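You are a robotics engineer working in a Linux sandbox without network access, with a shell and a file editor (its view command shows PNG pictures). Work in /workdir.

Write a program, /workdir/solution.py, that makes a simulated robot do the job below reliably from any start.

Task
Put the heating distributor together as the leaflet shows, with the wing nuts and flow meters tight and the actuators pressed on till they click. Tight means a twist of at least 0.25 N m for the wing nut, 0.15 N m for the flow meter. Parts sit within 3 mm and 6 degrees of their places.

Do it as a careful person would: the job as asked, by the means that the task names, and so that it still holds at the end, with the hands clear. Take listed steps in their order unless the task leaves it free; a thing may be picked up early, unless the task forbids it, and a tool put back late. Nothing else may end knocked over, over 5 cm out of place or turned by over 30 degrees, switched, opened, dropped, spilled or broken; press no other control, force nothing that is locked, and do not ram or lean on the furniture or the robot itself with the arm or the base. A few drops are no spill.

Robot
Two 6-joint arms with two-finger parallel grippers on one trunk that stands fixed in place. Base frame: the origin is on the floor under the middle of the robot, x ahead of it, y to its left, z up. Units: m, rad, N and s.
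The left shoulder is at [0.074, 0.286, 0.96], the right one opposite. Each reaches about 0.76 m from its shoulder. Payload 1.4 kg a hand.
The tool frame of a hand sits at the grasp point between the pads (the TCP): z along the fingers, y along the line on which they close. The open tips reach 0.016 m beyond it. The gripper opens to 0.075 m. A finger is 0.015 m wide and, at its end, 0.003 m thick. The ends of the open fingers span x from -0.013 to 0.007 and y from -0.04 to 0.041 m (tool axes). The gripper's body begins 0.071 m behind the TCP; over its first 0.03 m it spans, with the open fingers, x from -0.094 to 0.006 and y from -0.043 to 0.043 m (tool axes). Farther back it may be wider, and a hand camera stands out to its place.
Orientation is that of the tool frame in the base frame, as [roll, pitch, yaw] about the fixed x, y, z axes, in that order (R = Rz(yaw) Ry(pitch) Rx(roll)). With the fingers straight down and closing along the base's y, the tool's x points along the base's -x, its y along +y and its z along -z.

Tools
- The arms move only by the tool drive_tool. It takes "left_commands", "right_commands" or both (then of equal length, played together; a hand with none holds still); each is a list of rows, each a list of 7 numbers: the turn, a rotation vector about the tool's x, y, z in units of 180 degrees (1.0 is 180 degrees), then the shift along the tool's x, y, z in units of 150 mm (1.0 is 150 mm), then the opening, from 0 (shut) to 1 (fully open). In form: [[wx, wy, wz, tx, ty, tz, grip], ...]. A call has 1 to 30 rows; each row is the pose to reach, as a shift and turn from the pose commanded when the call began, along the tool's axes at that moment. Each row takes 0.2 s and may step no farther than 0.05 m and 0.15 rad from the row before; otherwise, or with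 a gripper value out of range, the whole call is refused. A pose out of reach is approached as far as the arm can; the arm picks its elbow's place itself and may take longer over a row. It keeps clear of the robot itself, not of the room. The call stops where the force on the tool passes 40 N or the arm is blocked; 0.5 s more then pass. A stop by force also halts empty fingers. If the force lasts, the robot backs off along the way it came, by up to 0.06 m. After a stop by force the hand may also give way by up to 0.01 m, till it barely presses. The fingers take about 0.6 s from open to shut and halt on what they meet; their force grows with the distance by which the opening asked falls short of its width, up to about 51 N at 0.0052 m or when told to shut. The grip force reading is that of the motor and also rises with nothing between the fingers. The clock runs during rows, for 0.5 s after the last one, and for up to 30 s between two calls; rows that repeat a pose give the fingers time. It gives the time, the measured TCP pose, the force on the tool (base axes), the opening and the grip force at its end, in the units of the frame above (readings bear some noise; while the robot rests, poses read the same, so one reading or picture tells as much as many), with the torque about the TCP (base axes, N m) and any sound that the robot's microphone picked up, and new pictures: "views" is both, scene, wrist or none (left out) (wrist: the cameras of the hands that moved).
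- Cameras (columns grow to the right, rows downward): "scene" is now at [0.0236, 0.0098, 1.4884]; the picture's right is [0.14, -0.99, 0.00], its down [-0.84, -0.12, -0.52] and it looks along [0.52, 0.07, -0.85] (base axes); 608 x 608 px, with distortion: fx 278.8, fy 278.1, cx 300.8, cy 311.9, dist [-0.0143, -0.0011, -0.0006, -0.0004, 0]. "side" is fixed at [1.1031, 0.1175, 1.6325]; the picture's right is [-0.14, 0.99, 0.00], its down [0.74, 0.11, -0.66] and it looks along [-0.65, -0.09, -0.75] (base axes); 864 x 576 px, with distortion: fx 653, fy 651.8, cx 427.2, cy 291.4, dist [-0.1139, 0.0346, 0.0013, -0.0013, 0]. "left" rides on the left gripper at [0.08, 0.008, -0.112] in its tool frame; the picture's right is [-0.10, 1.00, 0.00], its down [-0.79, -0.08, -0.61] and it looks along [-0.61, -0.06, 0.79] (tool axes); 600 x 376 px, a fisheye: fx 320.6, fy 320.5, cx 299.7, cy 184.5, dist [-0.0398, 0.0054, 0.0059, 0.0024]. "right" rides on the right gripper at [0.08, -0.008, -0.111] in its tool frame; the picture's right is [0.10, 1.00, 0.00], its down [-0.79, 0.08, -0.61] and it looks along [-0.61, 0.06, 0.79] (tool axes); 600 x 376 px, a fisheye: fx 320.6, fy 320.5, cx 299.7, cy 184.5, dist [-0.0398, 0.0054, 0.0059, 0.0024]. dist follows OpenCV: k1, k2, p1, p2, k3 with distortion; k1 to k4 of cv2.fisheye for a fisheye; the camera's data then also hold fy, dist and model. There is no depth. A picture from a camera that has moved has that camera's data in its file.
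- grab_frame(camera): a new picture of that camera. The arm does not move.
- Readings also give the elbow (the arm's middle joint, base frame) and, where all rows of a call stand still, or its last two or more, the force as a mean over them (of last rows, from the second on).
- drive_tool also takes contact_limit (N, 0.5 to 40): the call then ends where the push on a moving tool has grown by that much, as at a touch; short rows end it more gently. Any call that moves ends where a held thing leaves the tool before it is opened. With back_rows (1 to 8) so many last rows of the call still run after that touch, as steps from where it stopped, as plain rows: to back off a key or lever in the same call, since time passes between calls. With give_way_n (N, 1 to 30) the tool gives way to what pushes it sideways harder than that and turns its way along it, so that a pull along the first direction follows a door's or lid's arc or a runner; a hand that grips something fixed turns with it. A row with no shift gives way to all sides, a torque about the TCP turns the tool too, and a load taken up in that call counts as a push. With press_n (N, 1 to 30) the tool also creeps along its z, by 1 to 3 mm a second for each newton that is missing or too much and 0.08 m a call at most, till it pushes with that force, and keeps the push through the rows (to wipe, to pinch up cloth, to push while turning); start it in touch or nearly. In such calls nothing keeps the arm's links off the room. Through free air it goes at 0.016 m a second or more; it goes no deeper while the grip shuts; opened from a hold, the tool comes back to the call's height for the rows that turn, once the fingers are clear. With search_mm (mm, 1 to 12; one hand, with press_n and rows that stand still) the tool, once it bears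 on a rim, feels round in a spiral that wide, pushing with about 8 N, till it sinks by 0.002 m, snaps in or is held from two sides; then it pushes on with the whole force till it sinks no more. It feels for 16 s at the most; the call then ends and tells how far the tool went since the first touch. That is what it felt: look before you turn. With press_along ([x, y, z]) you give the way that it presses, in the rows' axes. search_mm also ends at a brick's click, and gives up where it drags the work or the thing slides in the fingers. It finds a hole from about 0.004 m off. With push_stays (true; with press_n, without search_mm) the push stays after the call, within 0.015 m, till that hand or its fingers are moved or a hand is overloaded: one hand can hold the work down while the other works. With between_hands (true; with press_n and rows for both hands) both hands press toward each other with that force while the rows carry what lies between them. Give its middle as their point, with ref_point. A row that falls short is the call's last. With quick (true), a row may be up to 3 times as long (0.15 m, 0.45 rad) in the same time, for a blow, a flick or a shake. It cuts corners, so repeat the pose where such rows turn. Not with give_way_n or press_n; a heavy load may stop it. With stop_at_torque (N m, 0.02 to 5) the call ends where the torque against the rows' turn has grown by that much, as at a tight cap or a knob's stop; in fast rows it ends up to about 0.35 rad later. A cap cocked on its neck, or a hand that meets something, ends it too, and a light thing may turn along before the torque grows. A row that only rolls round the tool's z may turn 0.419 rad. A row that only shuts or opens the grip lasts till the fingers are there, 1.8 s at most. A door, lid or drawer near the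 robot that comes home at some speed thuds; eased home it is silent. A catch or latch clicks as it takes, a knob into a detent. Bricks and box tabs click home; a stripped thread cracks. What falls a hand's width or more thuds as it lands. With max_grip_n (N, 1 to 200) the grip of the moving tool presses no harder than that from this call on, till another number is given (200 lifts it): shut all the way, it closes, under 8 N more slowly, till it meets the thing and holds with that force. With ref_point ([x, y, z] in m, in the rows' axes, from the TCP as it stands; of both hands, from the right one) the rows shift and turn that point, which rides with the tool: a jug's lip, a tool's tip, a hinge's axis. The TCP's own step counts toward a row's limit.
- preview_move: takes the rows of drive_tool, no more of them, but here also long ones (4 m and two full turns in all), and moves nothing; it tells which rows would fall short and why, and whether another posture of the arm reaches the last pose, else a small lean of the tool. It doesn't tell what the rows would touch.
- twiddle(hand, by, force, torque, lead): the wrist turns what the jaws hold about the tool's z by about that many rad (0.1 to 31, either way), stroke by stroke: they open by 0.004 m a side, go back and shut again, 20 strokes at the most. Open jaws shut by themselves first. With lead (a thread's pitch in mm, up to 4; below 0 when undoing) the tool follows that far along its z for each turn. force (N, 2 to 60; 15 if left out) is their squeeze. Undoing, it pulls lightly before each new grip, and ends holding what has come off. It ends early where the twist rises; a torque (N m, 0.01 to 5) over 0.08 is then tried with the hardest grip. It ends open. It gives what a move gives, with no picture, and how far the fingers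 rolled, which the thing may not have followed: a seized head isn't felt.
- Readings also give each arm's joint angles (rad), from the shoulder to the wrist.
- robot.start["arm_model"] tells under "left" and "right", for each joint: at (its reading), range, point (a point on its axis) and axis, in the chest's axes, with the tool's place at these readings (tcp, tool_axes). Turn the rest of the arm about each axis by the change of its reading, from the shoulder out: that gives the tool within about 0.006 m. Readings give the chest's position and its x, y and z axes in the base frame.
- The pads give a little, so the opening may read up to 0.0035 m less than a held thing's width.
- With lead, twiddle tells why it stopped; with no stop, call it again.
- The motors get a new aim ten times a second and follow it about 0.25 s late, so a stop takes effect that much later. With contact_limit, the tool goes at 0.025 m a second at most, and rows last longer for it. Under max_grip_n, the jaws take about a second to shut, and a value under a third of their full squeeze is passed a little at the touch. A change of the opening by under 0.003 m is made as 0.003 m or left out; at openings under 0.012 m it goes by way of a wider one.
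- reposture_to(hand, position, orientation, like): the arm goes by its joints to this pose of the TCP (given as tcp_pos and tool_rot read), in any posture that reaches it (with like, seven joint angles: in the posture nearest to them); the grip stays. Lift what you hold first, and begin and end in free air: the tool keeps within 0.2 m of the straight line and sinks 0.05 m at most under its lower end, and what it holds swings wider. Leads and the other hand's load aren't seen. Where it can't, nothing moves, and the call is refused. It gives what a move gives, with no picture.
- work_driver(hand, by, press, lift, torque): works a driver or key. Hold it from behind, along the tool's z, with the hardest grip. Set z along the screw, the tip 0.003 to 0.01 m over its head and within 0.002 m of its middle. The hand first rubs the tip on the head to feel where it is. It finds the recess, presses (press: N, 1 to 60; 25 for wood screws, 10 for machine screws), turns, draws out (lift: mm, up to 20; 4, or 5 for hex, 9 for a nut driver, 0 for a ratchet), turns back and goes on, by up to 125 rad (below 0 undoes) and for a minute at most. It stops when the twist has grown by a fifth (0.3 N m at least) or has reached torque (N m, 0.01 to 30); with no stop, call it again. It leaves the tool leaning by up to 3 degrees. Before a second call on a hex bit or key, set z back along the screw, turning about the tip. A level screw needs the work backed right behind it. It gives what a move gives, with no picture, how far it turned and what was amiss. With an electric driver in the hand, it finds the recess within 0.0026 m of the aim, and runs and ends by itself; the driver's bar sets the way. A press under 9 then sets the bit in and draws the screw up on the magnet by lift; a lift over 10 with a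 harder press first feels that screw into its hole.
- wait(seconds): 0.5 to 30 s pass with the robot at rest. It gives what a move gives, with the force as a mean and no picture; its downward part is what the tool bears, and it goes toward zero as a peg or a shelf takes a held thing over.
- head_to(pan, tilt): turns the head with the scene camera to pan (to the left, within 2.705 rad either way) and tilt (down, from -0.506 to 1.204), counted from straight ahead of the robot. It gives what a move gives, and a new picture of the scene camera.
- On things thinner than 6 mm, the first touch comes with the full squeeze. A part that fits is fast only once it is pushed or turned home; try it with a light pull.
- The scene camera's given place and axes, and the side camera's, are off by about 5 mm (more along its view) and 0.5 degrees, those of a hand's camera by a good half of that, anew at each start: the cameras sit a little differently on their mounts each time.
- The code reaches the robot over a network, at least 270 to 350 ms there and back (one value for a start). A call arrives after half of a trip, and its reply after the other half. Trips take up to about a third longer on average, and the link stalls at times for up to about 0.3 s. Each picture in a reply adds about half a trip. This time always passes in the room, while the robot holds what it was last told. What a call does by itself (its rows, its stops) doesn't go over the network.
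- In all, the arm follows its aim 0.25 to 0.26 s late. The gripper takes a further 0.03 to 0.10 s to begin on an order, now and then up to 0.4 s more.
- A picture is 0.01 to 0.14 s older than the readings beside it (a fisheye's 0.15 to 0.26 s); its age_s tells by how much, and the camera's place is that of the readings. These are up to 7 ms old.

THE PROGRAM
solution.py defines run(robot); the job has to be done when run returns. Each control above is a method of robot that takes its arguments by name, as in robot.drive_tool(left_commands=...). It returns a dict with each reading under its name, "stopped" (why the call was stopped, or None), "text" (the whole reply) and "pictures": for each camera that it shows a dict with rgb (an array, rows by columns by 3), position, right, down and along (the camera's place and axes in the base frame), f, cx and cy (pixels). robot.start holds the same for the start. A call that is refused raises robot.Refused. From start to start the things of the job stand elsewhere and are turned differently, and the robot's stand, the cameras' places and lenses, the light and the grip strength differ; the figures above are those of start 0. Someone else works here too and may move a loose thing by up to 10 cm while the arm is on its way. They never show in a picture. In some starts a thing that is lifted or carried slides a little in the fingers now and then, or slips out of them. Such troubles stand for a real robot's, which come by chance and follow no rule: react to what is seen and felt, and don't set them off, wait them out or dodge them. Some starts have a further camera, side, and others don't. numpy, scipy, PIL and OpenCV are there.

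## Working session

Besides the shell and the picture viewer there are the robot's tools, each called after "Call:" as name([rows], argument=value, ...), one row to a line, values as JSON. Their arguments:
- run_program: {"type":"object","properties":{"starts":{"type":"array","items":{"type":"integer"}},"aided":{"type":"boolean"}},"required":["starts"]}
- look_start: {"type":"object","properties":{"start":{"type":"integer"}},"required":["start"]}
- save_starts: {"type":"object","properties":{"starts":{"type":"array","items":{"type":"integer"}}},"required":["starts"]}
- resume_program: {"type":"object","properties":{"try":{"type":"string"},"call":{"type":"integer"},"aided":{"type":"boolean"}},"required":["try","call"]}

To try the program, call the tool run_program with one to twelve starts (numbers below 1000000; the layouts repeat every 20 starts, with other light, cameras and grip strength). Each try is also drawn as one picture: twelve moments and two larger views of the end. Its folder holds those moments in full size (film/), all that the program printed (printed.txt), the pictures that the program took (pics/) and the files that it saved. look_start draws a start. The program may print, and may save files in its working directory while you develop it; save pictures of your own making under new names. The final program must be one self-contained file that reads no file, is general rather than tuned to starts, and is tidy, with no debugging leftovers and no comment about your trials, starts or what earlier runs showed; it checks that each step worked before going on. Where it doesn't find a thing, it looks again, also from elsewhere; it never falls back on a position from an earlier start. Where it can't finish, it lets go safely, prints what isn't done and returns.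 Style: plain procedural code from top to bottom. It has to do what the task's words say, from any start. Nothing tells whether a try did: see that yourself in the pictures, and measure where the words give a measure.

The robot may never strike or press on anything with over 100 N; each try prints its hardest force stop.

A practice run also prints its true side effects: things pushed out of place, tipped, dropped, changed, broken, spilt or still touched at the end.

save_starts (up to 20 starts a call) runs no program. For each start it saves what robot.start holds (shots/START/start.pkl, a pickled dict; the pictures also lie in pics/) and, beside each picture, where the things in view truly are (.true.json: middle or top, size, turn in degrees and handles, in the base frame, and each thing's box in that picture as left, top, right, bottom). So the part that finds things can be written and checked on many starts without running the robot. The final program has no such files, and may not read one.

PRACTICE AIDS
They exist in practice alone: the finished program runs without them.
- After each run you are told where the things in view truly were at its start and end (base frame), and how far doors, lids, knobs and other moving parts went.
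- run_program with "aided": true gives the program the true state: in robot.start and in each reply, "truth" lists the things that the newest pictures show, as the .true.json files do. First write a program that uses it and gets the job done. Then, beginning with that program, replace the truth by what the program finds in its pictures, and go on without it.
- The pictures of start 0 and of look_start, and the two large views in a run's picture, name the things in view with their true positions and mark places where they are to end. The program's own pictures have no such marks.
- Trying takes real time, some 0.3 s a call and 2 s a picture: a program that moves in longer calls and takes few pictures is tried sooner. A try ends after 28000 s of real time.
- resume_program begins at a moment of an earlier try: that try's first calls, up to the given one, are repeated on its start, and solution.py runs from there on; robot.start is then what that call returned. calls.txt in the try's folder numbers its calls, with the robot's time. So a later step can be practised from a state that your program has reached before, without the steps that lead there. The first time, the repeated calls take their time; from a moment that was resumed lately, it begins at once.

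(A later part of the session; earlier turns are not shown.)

```bash
cd /workdir; cat kin.sh; ls -d runs/055_* runs/053_* | tr '\n' ' '; (./kin.sh > kin.txt 2>&1 &) ; cat src/p1_base.py
```

```text
#!/bin/bash
export OMP_NUM_THREADS=1; cd /workdir
timeout 560 python3 kin.py 0 2 4 6 8 10 12 14 16 18 > t1.txt 2>&1 &
timeout 560 python3 kin.py 1 3 5 7 9 11 13 15 17 19 > t2.txt 2>&1; wait
cat t1.txt t2.txt | grep -v -E -e 'plan [a-z ]* [123]  ' -e 'stroke plan' -e 'WHY.*goal' -e 'plan.* rough' | cut -c1-${1:-150} | sed 's/^ *1 //' | head -${2:-70}
runs/053_start501 runs/053_start502 runs/053_start504 runs/053_start507 runs/053_start508 runs/053_start510 runs/053_start511 runs/053_start512 runs/053_start514 runs/053_start515 runs/053_start516 runs/053_start519 runs/055_start600 runs/055_start602 runs/055_start603 runs/055_start605 runs/055_start606 runs/055_start609 runs/055_start613 runs/055_start616 runs/055_start617 runs/055_start618 runs/055_start619 runs/055_start639 """Assemble the heating distributor: bars, straps, wing nuts, flow meters, actuators.

Lengths are in metres unless a name or docstring says mm. A pose is a 4x4 matrix in the base frame.
"""
import contextlib
import functools
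import itertools
from types import SimpleNamespace

import cv2
import numpy as np
from scipy import ndimage
from scipy.optimize import least_squares
from scipy.spatial import ConvexHull
from scipy.spatial.transform import Rotation

TABLE = 0.74
HANDS = ('left', 'right')
Y, Z = np.eye(3)[1:]
S = SimpleNamespace()


class Setback(Exception):
    """A step did not work out; the caller looks again and retries."""


def failure(hand, text):
    """A setback for which the hand's last target is to blame, so that the next plan prefers another."""
    S.arm[hand].failures += [S.arm[hand].target] * (S.arm[hand].target is not None)
    return Setback(text)


# ---------------------------------------------------------------- geometry

def unit(v):
    return v / (np.linalg.norm(v, axis=-1, keepdims=True) + 1e-12)


def spin(axis, angle):
    """Rotation matrix about the x (0), y (1) or z (2) axis."""
    i, j = (axis + 1) % 3, (axis + 2) % 3
    matrix = np.eye(3)
    matrix[i, i] = matrix[j, j] = np.cos(angle)
    matrix[j, i] = np.sin(angle)
    matrix[i, j] = -matrix[j, i]
    return matrix


def pose(position=(0, 0, 0), rotation=np.eye(3)):
    matrix = np.eye(4)
    matrix[:3, :3], matrix[:3, 3] = rotation, position
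    return matrix


def inverse(a):
    return pose(-a[:3, :3].T @ a[:3, 3], a[:3, :3].T)


def apply(a, points):
    return np.asarray(points, float) @ a[:3, :3].T + a[:3, 3]


def to_vector(a):
    return np.r_[a[:3, 3], Rotation.from_matrix(a[:3, :3]).as_rotvec()]


def from_vector(v):
    return pose(v[:3], Rotation.from_rotvec(np.array(v[3:], float)).as_matrix())


def lifted(a, height):
    return pose(Z * height) @ a


def backed(a, distance):
    return a @ pose(-Z * distance)


def turned_about(where, centre, angle):
    return pose(centre, spin(2, angle)) @ pose(-centre) @ where


def apart(a, b):
    """Distance and angle between two poses."""
    step = to_vector(inverse(a) @ b)
    return np.linalg.norm(step[:3]), np.linalg.norm(step[3:])


def heading(v):
    return np.arctan2(v[1], v[0])


def levelled(where):
    return pose(np.r_[where[:2, 3], TABLE], spin(2, heading(where[:3, 0])))


# ---------------------------------------------------------------- arm kinematics
# Joints: base yaw, shoulder, elbow, wrist pitch, wrist yaw, roll.

BASE = {'left': np.array([0.06, 0.3, 0.96]), 'right': np.array([0.06, -0.3, 0.96])}
SIGN = {'left': np.array([-1, 1, 1, 1, -1, -1]), 'right': np.ones(6)}
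LOW = np.array([-2.5, -1.535, 0.33, -1.535, -1.535, -2.059])
HIGH = np.array([2.5, 2.059, 3.054, 1.535, 1.535, 2.059])
AXES = (2, 1, 1, 1, 0, 2)
LINKS = np.array([[0.02, 0, 0], [0, 0, 0.264], [-0.06, 0, 0.245], [0, 0, 0.074], [0, 0, 0], [0.044, 0, 0.1663]])
FRICTION = np.array([[-4.8, -24, -20, -15, -13.7, -12], [3.4, 17, 14, 14, 12.7, 10]]) / 1000
STIFFNESS = np.array([80, 80, 80, 10, 10, 10])
BAR_CENTRE, BAR_WEIGHT = np.array([-0.016, 0, 0]), 7.5
BACKLASH = np.array([0.0029, 0.001, 0.0004, 0.0008, 0.0023, 0.0008])


def chain(hand, q):
    """The tool pose, and a point on and the direction of each joint axis."""
    rotation, point, points, axes = S.arm[hand].base[:3, :3], apply(S.arm[hand].base, BASE[hand]), [], []
    for axis, angle, link in zip(AXES, q, LINKS):
        points.append(point)
        axes.append(rotation[:, axis])
        rotation = rotation @ spin(axis, angle)
        point = point + rotation @ link
    return pose(point, rotation), np.array(points), np.array(axes)


def forward(hand, q):
    return chain(hand, q)[0]


def as_read(hand, q):
    """The tool pose that the robot itself reckons from its motors' angles."""
    return inverse(S.arm[hand].base) @ forward(hand, q)


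def offsets(hand, q):
    """By how much the joints stand off their motors' angles: a constant, and the sag under the arm's weight."""
    moments = np.cumsum(([8.5, 5.3, 1.76] * np.sin(np.cumsum(q[1:4]) - [0, 0.24, 0]))[::-1])[::-1]
    return S.arm[hand].offset + np.r_[0, [0.0007, 0.0003, 0.005] * (moments - [7.7, 5.2, 0]), 0, 0]


def solve_many(hand, tools):
    """Joint angles for an array of tool poses; a pose out of reach gets a straight elbow."""
    tools = inverse(S.arm[hand].base) @ tools
    rotation = tools[..., :3, :3]
    wrist = tools[..., :3, 3] - rotation @ LINKS[5] - BASE[hand]
    yaw = np.arctan2(wrist[..., 1], wrist[..., 0])
    ahead = np.cos(yaw) * rotation[..., 0, 2] + np.sin(yaw) * rotation[..., 1, 2]
    aside = np.cos(yaw)[..., None] * rotation[..., 1, :] - np.sin(yaw)[..., None] * rotation[..., 0, :]
    pitch = np.arctan2(ahead, rotation[..., 2, 2]) % (2 * np.pi)
    out = np.hypot(wrist[..., 0], wrist[..., 1]) - LINKS[0, 0] - LINKS[3, 2] * np.sin(pitch)
    up = wrist[..., 2] - LINKS[3, 2] * np.cos(pitch)
    upper, fore = LINKS[1, 2], np.hypot(LINKS[2, 0], LINKS[2, 2])
    bend = np.arccos(np.clip((out ** 2 + up ** 2 - upper ** 2 - fore ** 2) / (2 * upper * fore), -1, 1))
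    shoulder = np.arctan2(out, up) - np.arctan2(fore * np.sin(bend), upper + fore * np.cos(bend))
    elbow = bend + np.arctan2(-LINKS[2, 0], LINKS[2, 2])
    return np.stack([yaw, shoulder, elbow, pitch - shoulder - elbow, -np.arcsin(np.clip(aside[..., 2], -1, 1)),
                     np.arctan2(aside[..., 0], aside[..., 1])], -1)


def solve_joints(hand, tool, margin=0.0):
    """Joint angles that reach a tool pose and stay `margin` inside their limits, or None."""
    q = solve_many(hand, tool)
    return q if slack(hand, q) >= margin else None


def slack(hand, q):
    """How far the joints are from their limits, as the motors read them; 0.01 m of spare reach counts as 0.1 rad."""
    read = q - S.arm[hand].offset
    return np.minimum(np.minimum(read - LOW, HIGH - read).min(-1), 0.64 * (read[..., 2] - 0.24) ** 2)


def pointing(azimuth, tilt=0.0, roll=0.0):
    """Tool rotation with the fingers down, tipped towards an azimuth; at no roll the camera trails."""
    return spin(2, azimuth) @ spin(1, -tilt) @ spin(2, roll) @ np.diag([-1.0, 1, -1])


def bearing(hand, point):
    return heading(point - BASE[hand])


def radius(hand, point):
    return np.linalg.norm((point - BASE[hand])[:2])


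def nearer_hand(point):
    return min(HANDS, key=lambda hand: radius(hand, point))


def remoteness(point):
    return radius(nearer_hand(point), point)


# ---------------------------------------------------------------- moving the arms
# A joint stops short of its aim by its friction and yields to loads, so the aims run ahead of the path.

def begin(robot):
    S.robot, S.reply, S.things, S.arm, S.cast, S.balance = robot, robot.start, [], {}, {}, {}
    S.random, S.head, S.blanks, S.snapped, S.trouble = np.random.default_rng(0), np.eye(4), [], False, None
    for hand in HANDS:
        S.arm[hand] = SimpleNamespace(offset=np.zeros(6), base=np.eye(4), mount=np.eye(4), side=np.zeros(6),
                                      lag=FRICTION.copy(), aim=None, width=0.075, load=None, hold=None, taken=None,
                                      weight=0.0, squeeze=200, gripped=0.0, view=None, target=None, failures=[])
        command(hand, readings(hand))


def jacobian(hand, q, point):
    _, points, axes = chain(hand, q)
    return np.hstack([np.cross(axes, point - points), axes]).T


def readings(hand):
    """The motors' angles, refined by the steadier reading of the tool's pose."""
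    q = SIGN[hand] * (np.array(S.reply[hand + '_joint angles'])[[0, 1, 3, 4, 5, 6]] - [0, 0, 0, 0, np.pi / 2, 0])
    tool, weight = as_read(hand, q), np.repeat([8.0, 1.5], 3)
    turn = Rotation.from_euler('xyz', S.reply[hand + '_tool_rot']) * Rotation.from_matrix(tool[:3, :3].T)
    miss = weight * np.r_[S.reply[hand + '_tcp_pos'] - tool[:3, 3], turn.as_rotvec()]
    effect = weight[:, None] * jacobian(hand, q, forward(hand, q)[:3, 3])
    return q + np.linalg.solve(effect.T @ effect + 0.2 * np.eye(6), effect.T @ miss)


def joints(hand):
    q = readings(hand)
    return q + offsets(hand, q) - BACKLASH * S.arm[hand].side


def tool_pose(hand):
    return forward(hand, joints(hand))


def opening(hand):
    return S.reply[hand + '_opening']


def command(hand, aim):
    """Give the motors an aim outright. Rows count from the last aim, which a stop of either arm changes."""
    S.arm[hand].aim, S.arm[hand].adrift, tool = aim, False, as_read(hand, aim)
    try:
        S.reply = S.robot.reposture_to(hand=hand, position=tool[:3, 3].tolist(), like=list(S.reply[hand + '_joint angles']),
                                       orientation=Rotation.from_matrix(tool[:3, :3]).as_euler('xyz').tolist())
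    except S.robot.Refused:
        S.arm[hand].adrift = True


def drive(hand, aims, width=None, **options):
    """Send motor aims as rows. Returns whether all of them were played."""
    arm = S.arm[hand]
    steps = [] if width is None or abs(width - arm.width) < 0.001 else [arm.aim]
    arm.width = arm.width if width is None else float(np.clip(width, 0, 0.075))
    for before, after in zip([arm.aim] + list(aims), aims):
        distance, angle = apart(forward(hand, before), forward(hand, after))
        count = int(max(distance / 0.04, angle / 0.125, np.abs(after - before).max() / 0.2) / (3 if 'quick' in options else 1)) + 1
        steps += list(np.linspace(before, after, count + 1)[1:])
    for first in range(0, len(steps), 30):
        part, start = steps[first:first + 30], inverse(forward(hand, arm.aim))
        rows = [np.r_[to_vector(start @ forward(hand, q))[[3, 4, 5, 0, 1, 2]], arm.width] for q in part]
        rows = np.array(rows) / [np.pi, np.pi, np.pi, 0.15, 0.15, 0.15, 0.075]
        S.reply = S.robot.drive_tool(**{hand + '_commands': rows.tolist()}, **options)
        arm.aim = part[-1]
        done = not S.reply['stopped'] and 'out of reach' not in S.reply['text']
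        S.snapped |= 'snap' in S.reply['text'] or 'click' in S.reply['text']
        slipped = 'left the tool' in (S.reply['stopped'] or '')
        if not done:
            S.arm[HANDS[hand == 'left']].adrift = True
            command(hand, readings(hand))
        if arm.load and not arm.width and (slipped or opening(hand) < 0.003):
            lost, arm.load, arm.weight = arm.load, None, 0
            lose(lost, tool_pose(hand) @ arm.hold)
            raise Setback('the %s slipped from the fingers' % lost.kind)
        if not done:
            return False
    return True


def aim_for(hand, q, lead, push=0.0):
    """The aim that brings the joints to `q` from the side `lead`, bearing the load and pushing down (per joint, in N)."""
    arm, tool = S.arm[hand], forward(hand, q)
    aim = q - offsets(hand, q) + arm.lag.mean(0) + lead * (arm.lag[1] - arm.lag[0]) / 2
    aim += BACKLASH * np.where(lead == 0, arm.side, lead) - push * jacobian(hand, q, tool[:3, 3])[2] / STIFFNESS
    if arm.weight:
        aim += arm.weight * jacobian(hand, q, apply(tool @ arm.hold, BAR_CENTRE))[2] / STIFFNESS
    return np.clip(aim, LOW + 0.01, HIGH - 0.01)


def follow(hand, path, width=None, free=True, push=0.0, pushing=False):
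    """Move through joint positions, one row each. A free move teaches how far the joints lag; one that ends far off
    has its aim given again.

    A push builds up over the first rows, unless the hand is pushing already.
    """
    arm = S.arm[hand]
    before = readings(hand)
    start = last = joints(hand)
    lead, side, aims = np.zeros(6), arm.side, []
    for q in path:
        moving = np.abs(q - last) > 0.0011
        lead, last = np.where(moving, np.sign(q - last), lead), np.where(moving, q, last)
        aims += [] if aims or pushing else [aim_for(hand, start, 0.7 * lead)]
        aims.append(aim_for(hand, q, lead, push * (1 if pushing else min(1, len(aims) / min(len(path), 4)))))
    done = drive(hand, aims + aims[-1:], width)
    moved = readings(hand) - before
    arm.side = np.where(np.abs(np.array(path) - start).max(0) > 0.03, lead, np.clip(side + moved / BACKLASH, -1, 1))
    if free and done and apart(forward(hand, path[-1]), tool_pose(hand))[0] > 0.006:
        say('OFF', hand, err(forward(hand, path[-1]), tool_pose(hand)))
        command(hand, arm.aim)
        say('RESYNC', hand, '->', err(forward(hand, path[-1]), tool_pose(hand)), arm.adrift, [f.name for f in traceback.extract_stack()[-4:-1]])
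    if free and done and np.abs(readings(hand) - before - moved).max() < 0.004:
        miss = np.clip(path[-1] - joints(hand), -0.02, 0.02)
        arm.lag = np.clip(arm.lag + 0.4 * miss * [lead < 0, lead > 0], FRICTION - 0.02, FRICTION + 0.02)
    return done


def straight(hand, start, goal, stride=0.01):
    """Joint positions along a straight line of the tool, or None."""
    distance, angle = apart(start, goal)
    count = int(max(distance / stride, angle / (6 * stride))) + 1
    step = to_vector(inverse(start) @ goal)
    path = [solve_joints(hand, start @ from_vector(step * k / count)) for k in range(1, count + 1)]
    return None if any(q is None for q in path) else path


def shift(hand, goal, stride=0.01, **options):
    path = straight(hand, tool_pose(hand), goal, stride)
    if path is None:
        raise failure(hand, 'the %s arm cannot go straight to its goal' % hand)
    return follow(hand, path, **options)


def settle(hand, goal, point, way, within, slop=(0.004, 0.03)):
    """Bring a point of the tool frame onto the line along `way` through its goal.

    The last millimetres are left to the wrist, which sticks least. `slop` is the error along the line and the
    angle that may remain.
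    """
    across = np.eye(3) - np.outer(way, way)
    for attempt in range(7):
        q = joints(hand)
        tool = forward(hand, q)
        miss = apply(goal, point) - apply(tool, point)
        rough = abs(miss @ way) > slop[0] or apart(tool, goal)[1] > slop[1] or np.linalg.norm(across @ miss) > 0.005
        if rough and attempt < 3:
            shift(hand, goal, 0.005)
        elif np.linalg.norm(across @ miss) > 0.007 or abs(miss @ way) > slop[0] + 0.009:
            raise failure(hand, 'the %s arm does not get to its goal' % hand)
        elif np.linalg.norm(across @ miss) > within:
            effect = across @ jacobian(hand, q, apply(tool, point))[:3, 3:5]
            q[3:5] += np.linalg.solve(effect.T @ effect + 1e-4 * np.eye(2), effect.T @ miss)
            follow(hand, [q])
        else:
            break


def set_jaws(hand, width, force=200):
    """Open or shut the fingers, with the joints slack."""
    drive(hand, [aim_for(hand, joints(hand), np.zeros(6))] * 2, width, max_grip_n=force)
```

```bash
cd /workdir; cat src/p8_screw.py src/p5_calib.py
```

```text
# ---------------------------------------------------------------- screwing and pressing

# For each kind: height of the fingertips over its seat, opening for the way back, least opening when it is held,
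# the angle that it takes to screw it home, the twist that shows it to be tight with some to spare,
# and the squeeze while it runs free and at the end.
THREADS = {'nut': (0.0045, 0.056, 0.012, 40, 0.4, (16, 45)), 'meter': (0.021, 0.037, 0.021, 19, 0.24, (25, 25))}
STEP = np.radians(5)
TILTS = np.radians([0, 8, 16, 24, 32, 40, 44, 48, 51, 54, 58, 61, 64])


def grip_at(azimuth, tilt, lean):
    """Tool pose with the fingertips on both sides of the z axis, down to the origin."""
    beyond = 0.007 * np.sin(tilt) - 0.006 * np.cos(tilt) ** 2
    return pose(0.005 * Z, spin(2, azimuth) @ spin(0, lean)) @ tip_pose(np.array([beyond, 0, -0.005]), pointing(0, tilt))


def sweeps(thing, point, width, hand, lean, least):
    """Free clockwise sweeps round an upright part, each with a cost. The tilt may change on the way round a nut."""
    runs, found = {}, []
    for turn in STEP * np.arange(24, -25, -1):
        tools = np.array([grip_at(bearing(hand, point) + turn, tilt, lean * turn) for tilt in TILTS])
        before, runs = runs, {}
        for k in np.nonzero(reach_cost(hand, pose(point) @ tools, least) < 5)[0]:
            if arm_gap(hand, solve_many(hand, pose(point) @ tools[k]), width, [thing]) > 0.001:
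                run = max((before.get(j, []) for j in ((k, k - 1, k + 1) if thing.kind == 'nut' else (k,))), key=len)
                runs[k] = run[-36:] + [(TILTS[k], tools[k])]
                tilts, angle = [tilt for tilt, _ in runs[k]], STEP * (len(runs[k]) - 1)
                cost = 0.5 * np.mean(tilts) + 0.4 * np.abs(np.diff(tilts)).sum() + 0.2 * abs(turn + angle / 2) - angle
                found.append((cost, hand, np.array([tool for _, tool in runs[k]])))
    return found


def plan_stroke(thing, point, width):
    """The hand and the tool poses, taken from a point on a part's axis, of the best stroke.

    Wings need well over a quarter turn, or the jaws would push them back as they shut; the hand may lean for that.
    """
    options = [(1.0, None, [])]
    for lean, least in ((0, 0.1), (-0.12, 0.05)):
        if not lean or thing.kind == 'nut' and STEP * len(min(options, key=lambda option: option[0])[2]) < 2.2:
            options += [option for hand in HANDS for option in sweeps(thing, point, width, hand, lean, least)]
    return min(options, key=lambda option: option[0])[1:]


def order_seats(kind):
    """The seats of a kind in the order that leaves the hand the most room at each."""
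    base, real = base_of(kind).pose, S.things

    @functools.lru_cache(None)
    def hardship(seat, taken):
        S.things = list(real)
        thing = [add_thing(kind, base @ pose(other)) for other in (seat, *taken)][0]
        stroke = plan_stroke(thing, apply(thing.pose, 0.021 * Z), 2 * thing.shape.high[0] + 0.011)[1]
        S.things = real
        return 1 / (0.07 + STEP * len(stroke)) ** 2

    return min(itertools.permutations(FITTINGS[kind].seats),
               key=lambda order: sum(hardship(seat, frozenset(order[:k])) for k, seat in enumerate(order)))


def swing(hand, tools, last, width, push=0.0):
    """Set the jaws, then carry the hand along a stroke, from where it is to one of its poses."""
    for _ in range(2):
        first = np.argmin([apart(tool, tool_pose(hand))[1] for tool in tools])
        way = np.linspace(first, last, abs(last - first) + 1).round().astype(int)
        if follow(hand, solve_many(hand, tools[way[1:] if first != last else way]), width, width > 0, push):
            break


def screw(thing):
    """Turn a part that sits on its thread, stroke by stroke, until the twist shows it to be tight.

    The jaws bring a wing nut into line as they shut, which takes it on to the next half turn.
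    """
    height, width, least, home, tight, squeezes = THREADS[thing.kind]
    rest, winged = FITTINGS[thing.kind].rest, thing.kind == 'nut'
    seat = lifted(thing.place, -rest)
    hand, stroke = plan_stroke(thing, apply(base_of(thing.kind).pose @ seat, Z * height), width)
    if STEP * len(stroke) < (1.1 if winged else 0.3):
        raise Setback('there is no room to turn the ' + thing.kind)
    say('stroke plan', thing.kind, hand, deg(STEP * (len(stroke) - 1)), [tilts(tool)[:2] for tool in stroke[::4]], deg(np.arcsin(stroke[0][2, 1])))
    twists, signs, misses, stiff, limit = [], 0, 0, 0, thing.turned + 3 * home

    def tools():
        risen = rest * max(0, 1 - thing.turned / (0.6 * home)) - 0.002 * misses
        return pose(apply(base_of(thing.kind).pose @ seat, Z * (height + risen))) @ stroke

    travel(hand, solve_many(hand, backed(tools()[len(stroke) // 2], 0.04)), width=width)
    locate_stand(look(hand), thing.kind)
    shift(hand, tools()[len(stroke) // 2], 0.006)
    askew = np.arcsin(np.clip(stroke[:-3, :3, 1] @ thing.pose[:3, 0], -1, 1))
    at = np.argmax(np.cos(2 * askew) + 2 * np.cos(4 * askew)) if winged and not thing.turned else 0
    while signs < 2 and misses < 3 and stiff < 12 and thing.turned < limit:
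        swing(hand, tools(), at, width)
        if not twists or misses:
            view = look(hand)
            locate_stand(view, thing.kind)
            snap(view, 'stroke')
        settle(hand, tools()[at], 0.01 * Z, Z, 0.002, (0.0025, 0.06))
        set_jaws(hand, 0, squeezes[bool(stiff)])
        held = opening(hand)
        misses = misses + 1 if held < least else 0
        while at < len(stroke) - 1 and signs < 2 and opening(hand) > least:
            left = len(stroke) - 1 - at
            at += round(left / np.ceil(left / (4 if stiff else 12 if thing.turned > 0.8 * home else 18)))
            swing(hand, tools(), at, 0, 1.0)
            twists.append(S.reply[hand + '_wrist_torque'][2])
            rise = twists[-1] - np.clip(np.median(twists[:8]), 0, 0.25)
            say('STROKE', thing.kind, deg(thing.turned), at, held, opening(hand), 'twist', twists[-1], 'stiff', stiff, 'az', deg(heading(tool_pose(hand)[:3, 1])) - 90, 'astray', mm((inverse(tools()[at]) @ tool_pose(hand))[:3, 3]), where_truly(hand, None, thing) if stiff or at == len(stroke) - 1 else '')
            signs = signs + 1 + (rise > 1.5 * tight) if rise > tight * max(0.72, 1 - 0.04 * stiff) else max(0, signs - 0.25)
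            if not stiff and thing.turned > 0.6 * home and (rise > tight / 3 or least + 0.005 < opening(hand) < 0.035 and winged):
                stiff = 1
                set_jaws(hand, 0, squeezes[1])
        set_jaws(hand, 0, squeezes[bool(stiff)])
        thing.turned += (np.pi if winged else STEP * (len(stroke) - 1)) * (not misses)
        at, stiff = 0, stiff + (stiff > 0 or thing.turned > 1.5 * home)
    set_jaws(hand, width)
    withdraw(hand)
    if misses == 3:
        lose(thing, thing.pose)
    if signs < 2:
        raise Setback('the %s does not come tight' % thing.kind)
    thing.place = seat


def press_pose(thing, top):
    """The hand and the tool pose for pressing on a point; the wrist is weak, so its lever is kept short."""
    options = []
    for hand, tilt, turn, roll in itertools.product(HANDS, np.radians(np.arange(0, 61, 3)), *[(0, 0.35, -0.35, 0.7, -0.7)] * 2):
        tool = tip_pose(top, pointing(bearing(hand, top) + turn, tilt, 1.5 * roll))
        lever = np.abs(jacobian(hand, solve_many(hand, tool), top)[2, 3:]).max()
        options.append((45 * max(0.06, lever) + tilt + 0.4 * (abs(turn) + abs(roll)) + reach_cost(hand, tool), hand, tool))
    for cost, hand, tool in sorted(options, key=lambda option: option[0]):
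        if np.isfinite(cost) and arm_gap(hand, solve_many(hand, lifted(tool, -0.003)), 0, [thing]) > 0.004:
            return hand, tool
    raise Setback('there is no room to press the actuator')


def press(thing):
    """Press an actuator home with the shut fingertips, harder and harder until it clicks.

    Leaning outwards a little eases the wrist. A push that the joints cannot keep up is given as a short shove.
    """
    def top():
        return apply(base_of(thing.kind).pose @ thing.place, Z * 0.0525)

    hand, tool = press_pose(thing, top())
    travel(hand, solve_many(hand, lifted(tool, 0.025)), width=0)
    view = look(hand)
    locate_stand(view, thing.kind)
    snap(view, 'press')
    levers = jacobian(hand, solve_many(hand, tool), top())[:3]
    lean = np.clip(-4 * levers[2, 3] - 0.3, 0, 0.25) * unit((top() - BASE[hand]) * [1, 1, 0])
    tool = tip_pose(top() - 0.015 * lean, tool[:3, :3])
    settle(hand, lifted(tool, 0.006), 0.015 * Z, Z, 0.0012, (0.003, 0.05))
    q, effort = solve_many(hand, tool), (lean - Z) @ levers / STIFFNESS
    follow(hand, [q] * 4, free=False, push=4)
    touch = aim_for(hand, q, np.zeros(6))
    for push in (12, 18, 23, 28, 33, 38, 44):
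        astray = apply(tool_pose(hand), 0.015 * Z) - apply(tool, 0.015 * Z)
        if S.snapped or np.linalg.norm(astray) > 0.012:
            break
        if push * np.abs(effort).max() < 0.17:
            drive(hand, [touch + push * effort] * 4)
        else:
            drive(hand, [touch + 4 * effort] * 3)
            drive(hand, [touch + share * push * effort for share in (0.55, 1, 1, 1)], quick=True)
        say('PRESS', push, tilts(tool), levers[2, 3].round(2), (push * effort).round(2), mm(astray), force(hand)[0], S.snapped)
    follow(hand, [q] * 3, free=False)
    shift(hand, lifted(tool_pose(hand), 0.03))
    if not S.snapped:
        raise failure(hand, 'the actuator does not click')
# ---------------------------------------------------------------- calibration on the stand

def viewpoint(hand, target, distance, roll, tilt, swing=0.0):
    """Joint position with a point in the open part of the hand camera's picture, or None."""
    rotation = pointing(bearing(hand, target) + swing, tilt, roll)
    sight = np.array([0.08, 0, -0.112]) + distance * unit(np.array([-0.33, 0, 1]))
    return solve_joints(hand, pose(target - rotation @ sight, rotation), 0.2)


def refit_arms(sightings):
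    """Find each arm's joint offsets and base pose, and the stand's place, that explain the pictures of it best."""
    stand = things_of('stand')[0]
    spread = np.r_[np.tile([10, 7, 9, 60, 35, 60, 3, 3, 3, 4, 7], 2), 8, 8, 15] / 1000
    usual = np.array([0, 0.3, 1.6, 1.24, 0, 0])

    def misfit(unknown):
        values = unknown * spread
        for hand, own in zip(HANDS, values[:22].reshape(2, 11)):
            arm = S.arm[hand]
            arm.offset, arm.base = own[:6] + [0, 0.007, 0, 0, 0, 0], from_vector([0, 0, 0, own[9], own[10] - 0.013, 0])
            arm.base[:3, 3] = own[6:9] + (as_read(hand, usual) - forward(hand, usual + arm.offset))[:3, 3]
        stand.pose = S.stand_seen @ from_vector([values[22], values[23], 0, 0, 0, values[24]])
        rows = [unknown]
        for view, seen, weight in sightings:
            hand = view.camera
            camera = forward(hand, view.joints + offsets(hand, view.joints)) @ S.arm[hand].mount @ view.mount
            rows.append(weight @ to_vector(inverse(camera @ seen) @ stand.pose))
        return np.concatenate(rows)

    misfit(least_squares(misfit, np.zeros(25), loss='soft_l1', f_scale=2).x)


def sight_stand(view, stand, unsure):
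    """Fit the stand in a hand picture; while `unsure`, from guesses all round its expected place."""
    turns = [(0, 0)] + [(a, b) for a in (-0.11, 0, 0.11) for b in (-0.11, 0, 0.11) if unsure and (a or b)]
    fits = []
    for a, b in turns:
        guess = view.pose @ from_vector([0, 0, 0, a, b, 0]) @ inverse(view.pose) @ stand.pose
        sighting = (view, stand.shape, np.eye(4), view.screens)
        fits.append(fit([sighting], guess, [0.02] * 3 + [0.06] * 3, (24, 20, 16, 12, 8, 5, 3, 2, 2)))
        if fits[-1].share > 0.6:
            break
    return max(fits, key=lambda found: found.hits)


def calibrate():
    """Learn where the hands truly are from pictures of the stand's coloured panels and of the fingers."""
    stand, sightings = things_of('stand')[0], []
    S.stand_seen = stand.pose
    for hand in sorted(HANDS, key=lambda name: radius(name, stand.pose[:3, 3])):
        views = []
        for roll, swing in [(0, 0), (0.7, 0.4), (1.5, -0.3), (0.4, -0.5), (-0.4, 0.5), (-1.5, 0.3), (-0.8, -0.4),
                            (0, 0.1), (1, 0), (-1, 0), (0.2, 0.3), (-0.2, -0.3)]:
            tilts = np.arange(0, 1.3, 0.15)[::1 if len(views) % 2 else -1]
            spots = (viewpoint(hand, stand.pose[:3, 3], distance, roll, tilt, swing)
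                     for distance in (0.27, 0.32, 0.38, 0.45) for tilt in tilts)
            least = 0.05 if len(views) < 2 else 0.025
            q = next((q for q in spots if q is not None and gap(*arm_points(hand, q, 0.075), enough=0.06) > least), None)
            if q is None or len(views) == 8:
                continue
            travel(hand, q, 0.028)
            view = look(hand)
            found = sight_stand(view, stand, len(views) < 3)
            snap(view, 'cal')
            if found.share > 0.4 and found.hits > 60:
                spread = 4 * found.spread + np.diag(np.square([0.0012] * 3 + [0.005] * 3))
                sightings.append((view, inverse(view.pose) @ found.pose, np.linalg.cholesky(np.linalg.inv(spread)).T))
                views.append(view)
                refit_arms(sightings)
        if len(views) < 3:
            raise Setback('the %s camera could not make out the stand' % hand)
        for view in views:
            view.pose = view.mount
        fingers = [(view, view.screens[0][0], np.eye(4), [(view.screens[1][0], np.eye(4))]) for view in views]
        S.arm[hand].mount = inverse(fit(fingers, np.eye(4), [0.002] * 3 + [0.004] * 3, (10, 8, 5, 3, 2, 2)).pose)
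        refit_arms(sightings)


def look_at(target, roll, distance):
    """A picture of a place from the nearer hand, or None if it cannot get there."""
    hand = nearer_hand(target)
    for farther, tilt in itertools.product((0, 0.06, 0.14), (0, 0.2, 0.4, 0.6, 0.8)):
        q = viewpoint(hand, target, distance + farther, roll, tilt)
        if q is not None and arm_gap(hand, q, 0.075) > 0.025:
            travel(hand, q, 0.028, 0.075)
            return look(hand)
    return None


def inspect(thing):
    """Look at a loose thing from close by, from several sides if need be. Returns whether it is there."""
    found = False
    for roll in (0, 1.5, -1.5):
        expected = middle(thing)
        view = look_at(expected, roll, 0.28 if thing.kind in BARS else 0.22)
        if view:
            there = locate(view, thing)
            found |= there
            observe(view, thing)
            snap(view, 'inspect')
            plain = in_sight(view, thing, thing.pose) > (0.6 if there else 0.9)
            if plain and (np.linalg.norm(middle(thing) - expected) < 0.035 if there else roll):
                break
    return found


def tell_posture(thing):
    """Find which way up a strap lies: only in its true posture do the pictures from several sides agree.

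    Returns whether they agree on any.
    """
    views = [look_at(middle(thing), roll, 0.22) for roll in (0, 1.5, -1.5)]
    seen = [(view, gains(view, thing)) for view in views if view and in_sight(view, thing, thing.pose) > 0.4]
    sightings, options = [(view, thing.shape, np.eye(4), scene_around(view, thing)) for view, _ in seen], []
    for (view, gain), (way, turn) in itertools.product(seen, ((0, 0), (1, 0), (2, 0), (2, np.pi))):
        snap(view, 'posture') if not way else 0
        guess = match_at(view, gain, 'strap', middle(thing), 0.03, [way])[1]
        guess, up = turned_about(guess, apply(guess, 0.0135 * Z), turn), np.abs(guess[2, :3])
        joint = fit(sightings, guess, np.r_[0.006 - 0.005 * up, 0.005 + 0.1 * up], (14, 10, 8, 5, 3)).pose
        where = laid('strap', centre_of(thing.shape, joint), heading(joint[:3, 1]) - np.pi / 2, way)
        fits = [confirm(*sight, thing, where) for sight in seen]
        sideways = [centre_of(thing.shape, found.pose) @ np.cross(Z, where[:3, 1]) for found in fits]
        discord = np.ptp(sideways) + abs(centre_of(thing.shape, joint)[2] - centre_of(thing.shape, where)[2])
        merit = np.mean([found.share + found.score for found in fits]) - 40 * min(0.015, discord)
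        options.append((merit, way, where if way == 2 else max(fits, key=lambda found: found.share + found.score).pose))
    say('posture', [round(float(max([o[0] for o in options if o[1] == k], default=0)), 2) for k in range(3)], len(seen), near(thing))
    merit, way, where = max(options, key=lambda option: option[0], default=(0, 0, None))
    if merit > 0.55:
        thing.tumbled, thing.pose, thing.seen = bool(way), where, 0.2
    return merit > 0.55


def find_again(thing):
    """Search for a thing that is not where it was: from the head, then with the hands all over the table."""
    ways, last = range(len(postures(thing.kind))), middle(thing)
    for hand in HANDS:
        park(hand)
    view = look('scene')
    snap(view, 'again')
    for where in likeliest(view, thing, 9, ways)[:3]:
        thing.pose, thing.seen = where, 1.0
        if inspect(thing):
            return
    across = things_of('stand')[0].pose[1, 3] + np.arange(-0.48, 0.4, 0.16)
    spots = np.array(list(itertools.product(np.arange(0.28, 0.8, 0.12), across, [TABLE])))
    for spot in sorted(spots[on_map(S.table, spots) > 0], key=lambda spot: np.linalg.norm(spot - last)):
        view = look_at(spot, S.random.choice([0, 1.2, -1.2]), 0.26) or look_at(spot, 0, 0.26)
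        for where in likeliest(view, thing, 4, ways)[:2] if view else []:
            thing.pose, thing.seen = where, 1.0
            if locate(view, thing):
                return
    raise Setback('the %s is nowhere to be seen' % thing.kind)


def get_bearings():
    """Find everything from the head, calibrate the arms on the stand, then look closely at each part."""
    for hand in HANDS:
        follow(hand, sweep(joints(hand), PARKED[hand], 0.035))
    pan, tilt = np.array([0.2, 1.0]) + ('scene' in S.cast) * S.random.uniform(-0.15, 0.15, 2)
    S.reply, S.things, S.head = S.robot.head_to(pan=float(pan), tilt=float(tilt)), [], np.eye(4)
    view = look('scene')
    survey(view)
    map_clutter(view)
    snap(view, 'head')
    calibrate()
    stand = things_of('stand')[0]
    S.head = stand.pose @ inverse(S.stand_seen)
    view.pose = S.head @ view.pose
    for thing in S.things:
        thing.pose = thing.pose if thing is stand else S.head @ thing.pose
    map_table(view)
    map_clutter(view)
    for thing in sorted(things_of('strap', *BARS, *SMALL), key=lambda thing: middle(thing)[1]):
        if thing.seen > 0.33:
            inspect(thing)
```

```bash
cd /workdir; cat src/p3c_find.py; sleep 200; cat kin.txt | head -70
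```

```text
# ---------------------------------------------------------------- finding things

ON_SIDE = np.array([[0, 0, 1], [1, 0, 0], [0, 1, 0.0]])
BARS, SMALL, FIXTURES = ('red bar', 'blue bar'), ('nut', 'meter', 'actuator'), ('stand', 'leaflet', 'rest', 'holder')
# For each kind: how many there are, the stuff and size of the patch that marks one, and how far off its middle may be.
KINDS = {'stand': (1, BLUE, 0.03, 0.07), 'leaflet': (1, WHITE, 0.09, 0.12), 'red bar': (1, BRASS, 0.05, 0.12),
         'blue bar': (1, BRASS, 0.05, 0.12), 'rest': (1, BEECH, 0.05, 0.06), 'holder': (1, BEECH, 0.03, 0.035),
         'strap': (2, STEEL, 0.015, 0.05), 'actuator': (3, WHITE, 0.013, 0.015), 'meter': (3, RED, 0.008, 0.014),
         'nut': (2, STEEL, 0.008, 0.012)}
CELL = 0.003
GROUND = np.stack(np.meshgrid(np.arange(0.1, 0.95, CELL), np.arange(-0.7, 1.0, CELL), [TABLE], indexing='ij'), -1)[:, :, 0]


@functools.lru_cache(None)
def postures(kind):
    """The rotations in which a thing comes to rest, the usual one first."""
    if kind in BARS:
        return [np.eye(3), spin(0, np.pi / 2), spin(0, -np.pi / 2)]
    if kind == 'nut':
        return [ON_SIDE, np.eye(3), spin(1, 0.48) @ ON_SIDE, ON_SIDE @ spin(2, 0.3), ON_SIDE @ spin(2, -0.3),
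                spin(1, np.pi / 2) @ ON_SIDE]
    if kind in SMALL:
        return [ON_SIDE, np.eye(3)] + [spin(0, np.pi)] * (kind == 'actuator')
    return [np.eye(3)] + [spin(1, np.pi), spin(1, np.pi / 2)] * (kind == 'strap')


def posture_of(kind, where):
    return int(np.argmax([rotation[2] @ where[2, :3] for rotation in postures(kind)]))


def ground_level(kind, point):
    """Height of what carries a thing at a point."""
    for base, height in [('rest', 0.01)] if kind in BARS else [('stand', 0.018), ('rest', 0.004), ('holder', 0.022)]:
        for thing in things_of(base) if kind not in FIXTURES else []:
            if (np.abs(apply(inverse(thing.pose), point)) < thing.shape.high)[:2].all():
                return TABLE + height
    return TABLE


def set_on(form, rotation, centre, level):
    """Pose of a turned shape that stands on a level with its middle over a point."""
    return pose(np.r_[(centre - rotation @ (form.low + form.high) / 2)[:2], level - (form.triangles @ rotation[2]).min()], rotation)


def laid(kind, centre, azimuth, posture=0):
    return set_on(SHAPES[kind], spin(2, azimuth) @ postures(kind)[posture], centre, ground_level(kind, centre))


def settled(kind, where):
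    """The pose of rest nearest to a pose, if there is one close by."""
    posture = posture_of(kind, where)
    rest = laid(kind, centre_of(SHAPES[kind], where), heading(where[:3, :3] @ postures(kind)[posture][0]), posture)
    return rest if np.all(apart(rest, where) < np.array([0.008, 0.2])) else where


def lose(thing, where):
    """Note that a thing fell from a pose, and guess where it lies."""
    thing.pose = laid(thing.kind, centre_of(thing.shape, where), heading(where[:3, 2 if thing.kind in SMALL else 0]))
    thing.place, thing.seen, thing.tumbled, thing.turned = None, 1.0, True, 0.0


def from_above(view, picture, height=0.0):
    """A picture laid out over the cells of the ground."""
    points = GROUND + Z * height
    return cv2.remap(picture, pixels(view, points).astype(np.float32), None, cv2.INTER_LINEAR) * in_frame(view, points, 1)


def on_map(cells, points):
    index = np.rint((points[..., :2] - GROUND[0, 0, :2]) / CELL).astype(int).clip(0, np.array(cells.shape) - 1)
    return cells[index[..., 0], index[..., 1]]


def opened(cells, size):
    return ndimage.maximum_filter(ndimage.minimum_filter(cells, round(size / CELL)), round(size / CELL))


def map_table(view):
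    """Note for each cell of the ground how far inside the table's front and left edges it lies."""
    wood = from_above(view, matches(view)[WOOD] ** 3)

    def profile(direction, cells):
        depth = GROUND @ direction - (GROUND[cells] @ direction).min()
        return depth, np.bincount((depth[cells] / CELL).astype(int), wood[cells] - 0.12)

    def rise(turn):
        return ndimage.gaussian_filter1d(profile(spin(2, turn)[:, 0], near)[1], 2, order=1, mode='nearest')

    near = (np.linalg.norm(GROUND[..., :2] - [0.3, 0], axis=-1) < 0.6) & (GROUND[..., 0] < 0.6)
    turn = max(np.arange(-0.3, 0.31, 0.01), key=lambda angle: rise(angle).max())
    behind = profile(spin(2, turn)[:, 0], near)[0] - CELL * rise(turn).argmax() - 0.011
    along, amount = profile(spin(2, turn)[:, 1], (behind > 0) & (behind < 0.55))
    fall = ndimage.gaussian_filter1d(amount, 2, order=1) + 1e3 * (np.abs(np.arange(len(amount)) - np.cumsum(amount).argmax()) > 17)
    S.table = np.minimum(behind, CELL * fall.argmin() - along)


def patches(view, gain, kind, count):
    """Where patches of a kind's stuff and size lie on the table within the arms' work, the clearest first."""
    _, stuff, size, _ = KINDS[kind]
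    above = from_above(view, gain[stuff].clip(0, 1) ** 3, min(0.1, SHAPES[kind].high[2]) / 2)
    clear = ndimage.gaussian_filter(above, size / CELL) - ndimage.gaussian_filter(above, 2.5 * size / CELL)
    peaks = (clear == ndimage.maximum_filter(clear, int(3 * size / CELL))) & (clear > 0.003) & (S.table > (-0.05 if kind in BARS else 0.003))
    spots = GROUND[peaks][np.argsort(-clear[peaks])]
    spots = spots[spots[:, 0] < (0.95 if kind == 'leaflet' else 0.88)]
    for stand in things_of('stand'):
        spots = spots[np.abs(spots[:, 1] - stand.pose[1, 3]) < {'leaflet': 0.3, 'holder': 0.45}.get(kind, 0.62)]
    for leaflet in things_of('leaflet'):
        inside = apply(inverse(leaflet.pose), spots)
        spots = spots[(np.abs(inside[:, 0]) > 0.22) | (inside[:, 1] < 0.005)]
    return list(spots[:count]) + [middle(bar) for bar in things_of(*BARS) if kind in BARS and bar.place is None]


def match_at(view, gain, kind, centre, reach, ways=(0,)):
    """The best (score, pose) of a kind near a point, in any heading."""
    count = 64 if kind in BARS else 18 if kind in SMALL else 32
    guesses = [laid(kind, centre, 2 * np.pi * k / count, posture) for k in range(count) for posture in ways]
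    guesses = [guess for guess in guesses if kind != 'leaflet' or guess[0, 1] > 0.85]
    return search(view, gain, SHAPES[kind], guesses, reach, 2 * np.pi / count)


def candidates(view, kind, count, ways=(0,), left_out=()):
    """Distinct (score, pose) pairs of a kind in a picture, the best first."""
    gain, kept = gains(view, *left_out), []
    found = [match_at(view, gain, kind, spot, KINDS[kind][3], ways) for spot in patches(view, gain, kind, count)]
    for score, where in sorted(found, key=lambda pair: -pair[0]):
        if all(np.linalg.norm(centre_of(SHAPES[kind], where) - centre_of(SHAPES[kind], other)) > 0.02 for _, other in kept):
            kept.append((score, where))
    return kept


def likeliest(view, thing, count, ways=(0,)):
    """Poses in which a part may lie in a picture, ranked by how well both its colours and its outline fit."""
    gain = gains(view, thing)
    fits = [(confirm(view, gain, thing, where), where) for _, where in candidates(view, thing.kind, count, ways, [thing])]
    return [where for _, where in sorted(fits, key=lambda pair: -pair[0].share - pair[0].score)]


def add_best(view, kinds, count, ways=(0,)):
    """Add the one of some kinds, not yet known, that a picture shows most clearly."""
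    found = [(*pair, kind) for kind in kinds if not things_of(kind) for pair in candidates(view, kind, count, ways)]
    if not found:
        raise Setback('the head does not see the ' + ' or the '.join(kinds))
    _, where, kind = max(found, key=lambda entry: entry[0])
    return add_thing(kind, where)


def survey(view):
    """Take stock of the table from the head's picture."""
    map_table(view)
    for kind in ('stand', 'leaflet'):
        thing = add_best(view, [kind], 3)
        thing.pose = fit_thing(view, thing, (0.01, 0.01, 1e-4, 1e-4, 1e-4, 0.06), (6, 4, 3, 2, 2)).pose
    for _ in BARS:
        add_best(view, BARS, 3, range(3))
    beneath = [levelled(bar.pose) @ pose((0, y, 0)) for bar in things_of(*BARS) for y in (-0.044, 0.044)]
    add_thing('rest', search(view, gains(view), SHAPES['rest'], beneath, 0.01, 0.1)[1])
    add_best(view, ['holder'], 6)
    for kind in ('strap', 'actuator', 'meter', 'nut'):
        parts = [add_thing(kind, pose()) for _ in range(KINDS[kind][0])]
        for thing, where in zip(parts, itertools.cycle(likeliest(view, parts[0], len(parts) + 7))):
            thing.pose = where


def map_clutter(view):
    """Note for each cell of the ground how far it is from anything, and anything big or black, that is no part of this job."""
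    unexplained = (gains(view)[:HAND].max(0) > 0.5) & (matches(view)[WOOD] < 0.25)
    foreign = from_above(view, np.float32(unexplained)) > 0.5
    shade = view.linear.max(-1)
    black = from_above(view, np.float32(shade < 0.09 * np.median(shade[matches(view)[WOOD] > 0.9])), 0.03) > 0.5
    black = opened(black & (S.table > 0.03) & (GROUND[..., 1] < things_of('stand')[0].pose[1, 3] - 0.44), 0.009)
    S.bare = CELL * ndimage.distance_transform_edt(~opened(foreign & (S.table > 0.01), 0.012))
    pieces = ndimage.label(opened(~opened(~foreign, 0.015) & (S.table > 0), 0.033))[0]
    big = (pieces > 0) & (np.bincount(pieces.ravel())[pieces] * CELL ** 2 > 0.003)
    S.clutter = CELL * ndimage.distance_transform_edt(~(big | ndimage.maximum_filter(black, round(0.033 / CELL))))


def in_sight(view, thing, where):
    """The share of a thing at a pose that a picture would show."""
    points = apply(where, load_points(thing.kind))[::3]
    sight = points - view.pose[:3, 3]
    hidden = cast(scene_around(view, thing), view.pose[:3, 3], unit(sight))[0] < np.linalg.norm(sight, axis=1) - 0.008
    return np.mean(in_frame(view, points) & ~hidden)


def best_score(view, thing, where):
    """The score that a thing at a pose can get at most, with other things before and behind it."""
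    points, stuff, weight = template(view, thing.shape, where)
    sight = points - view.pose[:3, 3]
    depth, other = cast(scene_around(view, thing)[len(view.screens):], view.pose[:3, 3], unit(sight))
    lost = (depth < np.linalg.norm(sight, axis=1) - 0.008) | (other == stuff)
    return np.where(weight > 0, np.where(lost, -0.4, 1), np.where(other == WOOD, -1, -0.4)) @ weight


def right_way_round(view, thing, where):
    """A fitted pose of a bar with its ends as they were, unless the valve's lever shows it to lie the other way."""
    def lever(guess):
        points = apply(guess, np.linspace((-0.166, 0, 0.029), (-0.134, 0, 0.029), 9))
        sight = points - view.pose[:3, 3]
        depth = cast(scene_around(view, thing) + [(thing.shape, guess)], view.pose[:3, 3], unit(sight))[0]
        colour = cv2.dilate(matches(view)[RED if thing.kind == 'red bar' else BLUE], np.ones((5, 5)))
        shows = ndimage.map_coordinates(colour, pixels(view, points).T[::-1], order=1)
        return np.mean((2 * shows - 1) * (in_frame(view, points) & (depth > np.linalg.norm(sight, axis=1) - 0.012)))

    if thing.kind not in BARS:
        return where
    kept, turned = sorted((where, where @ pose(rotation=spin(2, np.pi))), key=lambda guess: -guess[:3, 0] @ thing.pose[:3, 0])
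    return turned if lever(turned) > lever(kept) + 0.7 else kept


def confirm(view, gain, thing, guess):
    """Fit a thing that rests at about a guessed pose, and rate the fit; 1 or more is convincing."""
    up = np.abs(guess[2, :3])
    doubt = np.r_[0.004 - 0.002 * up, (0.045 if thing.kind in BARS else 0.015) + 0.08 * up]
    found = fit_thing(view, thing, doubt, (8, 5, 3, 2, 2), guess)
    found.pose = right_way_round(view, thing, centred(view, thing.kind, found.pose))
    possible = max(0.45, best_score(view, thing, found.pose)) ** 0.7 if thing.kind == 'actuator' else 1
    found.score = slide(view, gain, thing.shape, found.pose, 0, 1)[0] / min(possible, max(0.45, in_sight(view, thing, found.pose)) ** 0.3)
    found.rating = min(found.share / 0.4, found.hits / 22, found.score / (0.1 if thing.kind in BARS else 0.3),
                       (found.share + found.score) / (0.8 if thing.kind in BARS else 1.2 if thing.kind == 'actuator' else 1))
    return found


def track(view, thing):
    """Refit a thing in a close picture, as far as it shows. Returns whether it may still lie about where it was."""
    gain, shown = gains(view, thing), in_sight(view, thing, thing.pose)
    found = confirm(view, gain, thing, thing.pose)
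    if found.rating < 1.2 and shown > 0.4:
        guesses = [turned_about(thing.pose, middle(thing), turn) for turn in (-0.15, 0, 0.15)]
        starts = [search(view, gain, thing.shape, guesses, 0.01, 0.15)[1]]
        starts += [match_at(view, gain, 'nut', middle(thing), 0.02, [way])[1] for way in range(6) if thing.kind == 'nut']
        other = max((confirm(view, gain, thing, start) for start in starts), key=lambda other: other.share + other.score)
        found = other if other.rating > 0.7 and other.share + other.score > found.share + found.score + 0.2 else found
    say('track', thing.kind, '%.2f %.2f %d' % (found.share, found.score, found.hits), 'shown %.2f' % shown, posture_of(thing.kind, found.pose), err(thing.pose, found.pose))
    close = apart(found.pose, thing.pose)[0] < 0.004 and found.hits > 22
    clear = found.rating >= 0.7 or found.share > (0.3 if close else 0.4) and found.hits > 22 and found.score > 0.08
    if clear:
        thing.pose = found.pose
    return clear or shown < 0.35 or found.rating > 0.55 or close and found.share > 0.2 and found.score > 0.05


def among_others(point):
    """Whether a point lies to the far right, among things that are no part of this job."""
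    return point[1] < things_of('stand')[0].pose[1, 3] - 0.52


def overlap(thing, where):
    """How deep a thing at a pose would reach into the other parts that were seen closely."""
    points = apply(where, load_points(thing.kind))
    return -min((spare(other.shape, apply(inverse(other.pose), points), np.zeros(len(points)))
                 for other in things_of('strap', *BARS, *SMALL) if other is not thing and other.seen < 1), default=0)


def weigh(view, gain, thing, guess):
    """Confirm a guess at a loose thing, rated down where it is unlikely. A bar that fell may lie rolled, propped on anything."""
    if thing.kind in BARS and thing.tumbled:
        guess = fit_thing(view, thing, (0.015, 0.015, 0.015, 0.3, 0.12, 0.12), (24, 20, 16, 12, 8, 5), guess).pose
    found = confirm(view, gain, thing, guess)
    centre = centre_of(thing.shape, found.pose)
    found.rating -= 0.1 * sum(np.linalg.norm(centre - blank) < 0.015 for blank in S.blanks) + 0.15 * among_others(centre)
    found.rating -= 0.5 * (thing.kind not in BARS and overlap(thing, found.pose) > 0.004)
    return found


def locate(view, thing):
    """Find a loose thing in a hand's picture, in any posture. Returns whether it lies there, or close by."""
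    gain, centre, reach = gains(view, thing), middle(thing), max(0.025, KINDS[thing.kind][3])
    found = weigh(view, gain, thing, settled(thing.kind, thing.pose))
    spots = [centre] + [spot for spot in patches(view, gain, thing.kind, 4) if 0.02 < np.linalg.norm((spot - centre)[:2]) < 0.15]
    thorough = thing.kind == 'nut' or thing.kind in BARS and thing.tumbled
    for spot, way in itertools.product(spots, range(len(postures(thing.kind)))):
        if found.rating < 1.3 or spot is centre and (thorough or thing.seen == 1 and way == 0):
            other = weigh(view, gain, thing, match_at(view, gain, thing.kind, spot, reach, [way])[1])
            lead = other.share + other.score - found.share - found.score
            better = lead > 0.03 if spot is centre else lead > 0.15 and other.rating > found.rating + 0.15
            if other.rating >= 1 and (found.rating < 1 or better):
                found = other
    say('locate', thing.kind, '%.2f %.2f %d' % (found.share, found.score, found.hits), posture_of(thing.kind, found.pose), err(thing.pose, found.pose))
    if found.rating >= 1:
        thing.pose, thing.seen = found.pose, np.linalg.norm(found.pose[:3, 3] - view.pose[:3, 3])
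    return found.rating >= 1


def observe(view, *left_out):
    """Refit the loose things that a hand's picture shows better than earlier ones did."""
    for rest in things_of('rest'):
        if np.linalg.norm(middle(rest) - view.pose[:3, 3]) < 0.36 and in_frame(view, apply(rest.pose, rest.shape.corners)).mean() > 0.7:
            found = fit_thing(view, rest, (0.006, 0.006, 0.001, 0.004, 0.004, 0.03), (14, 10, 8, 5, 3, 2, 2))
            say('rest', round(found.share, 2), found.hits, err(rest.pose, found.pose))
            rest.pose = levelled(found.pose) if found.share > 0.45 and found.hits > 35 else rest.pose
    for thing in things_of('holder', 'strap', *BARS, *SMALL):
        distance = np.linalg.norm(middle(thing) - view.pose[:3, 3])
        if thing.place is None and thing not in left_out + (S.arm[view.camera].load,):
            if distance < min(0.4, thing.seen - 0.03) and in_sight(view, thing, thing.pose) > 0.8:
                locate(view, thing)
```

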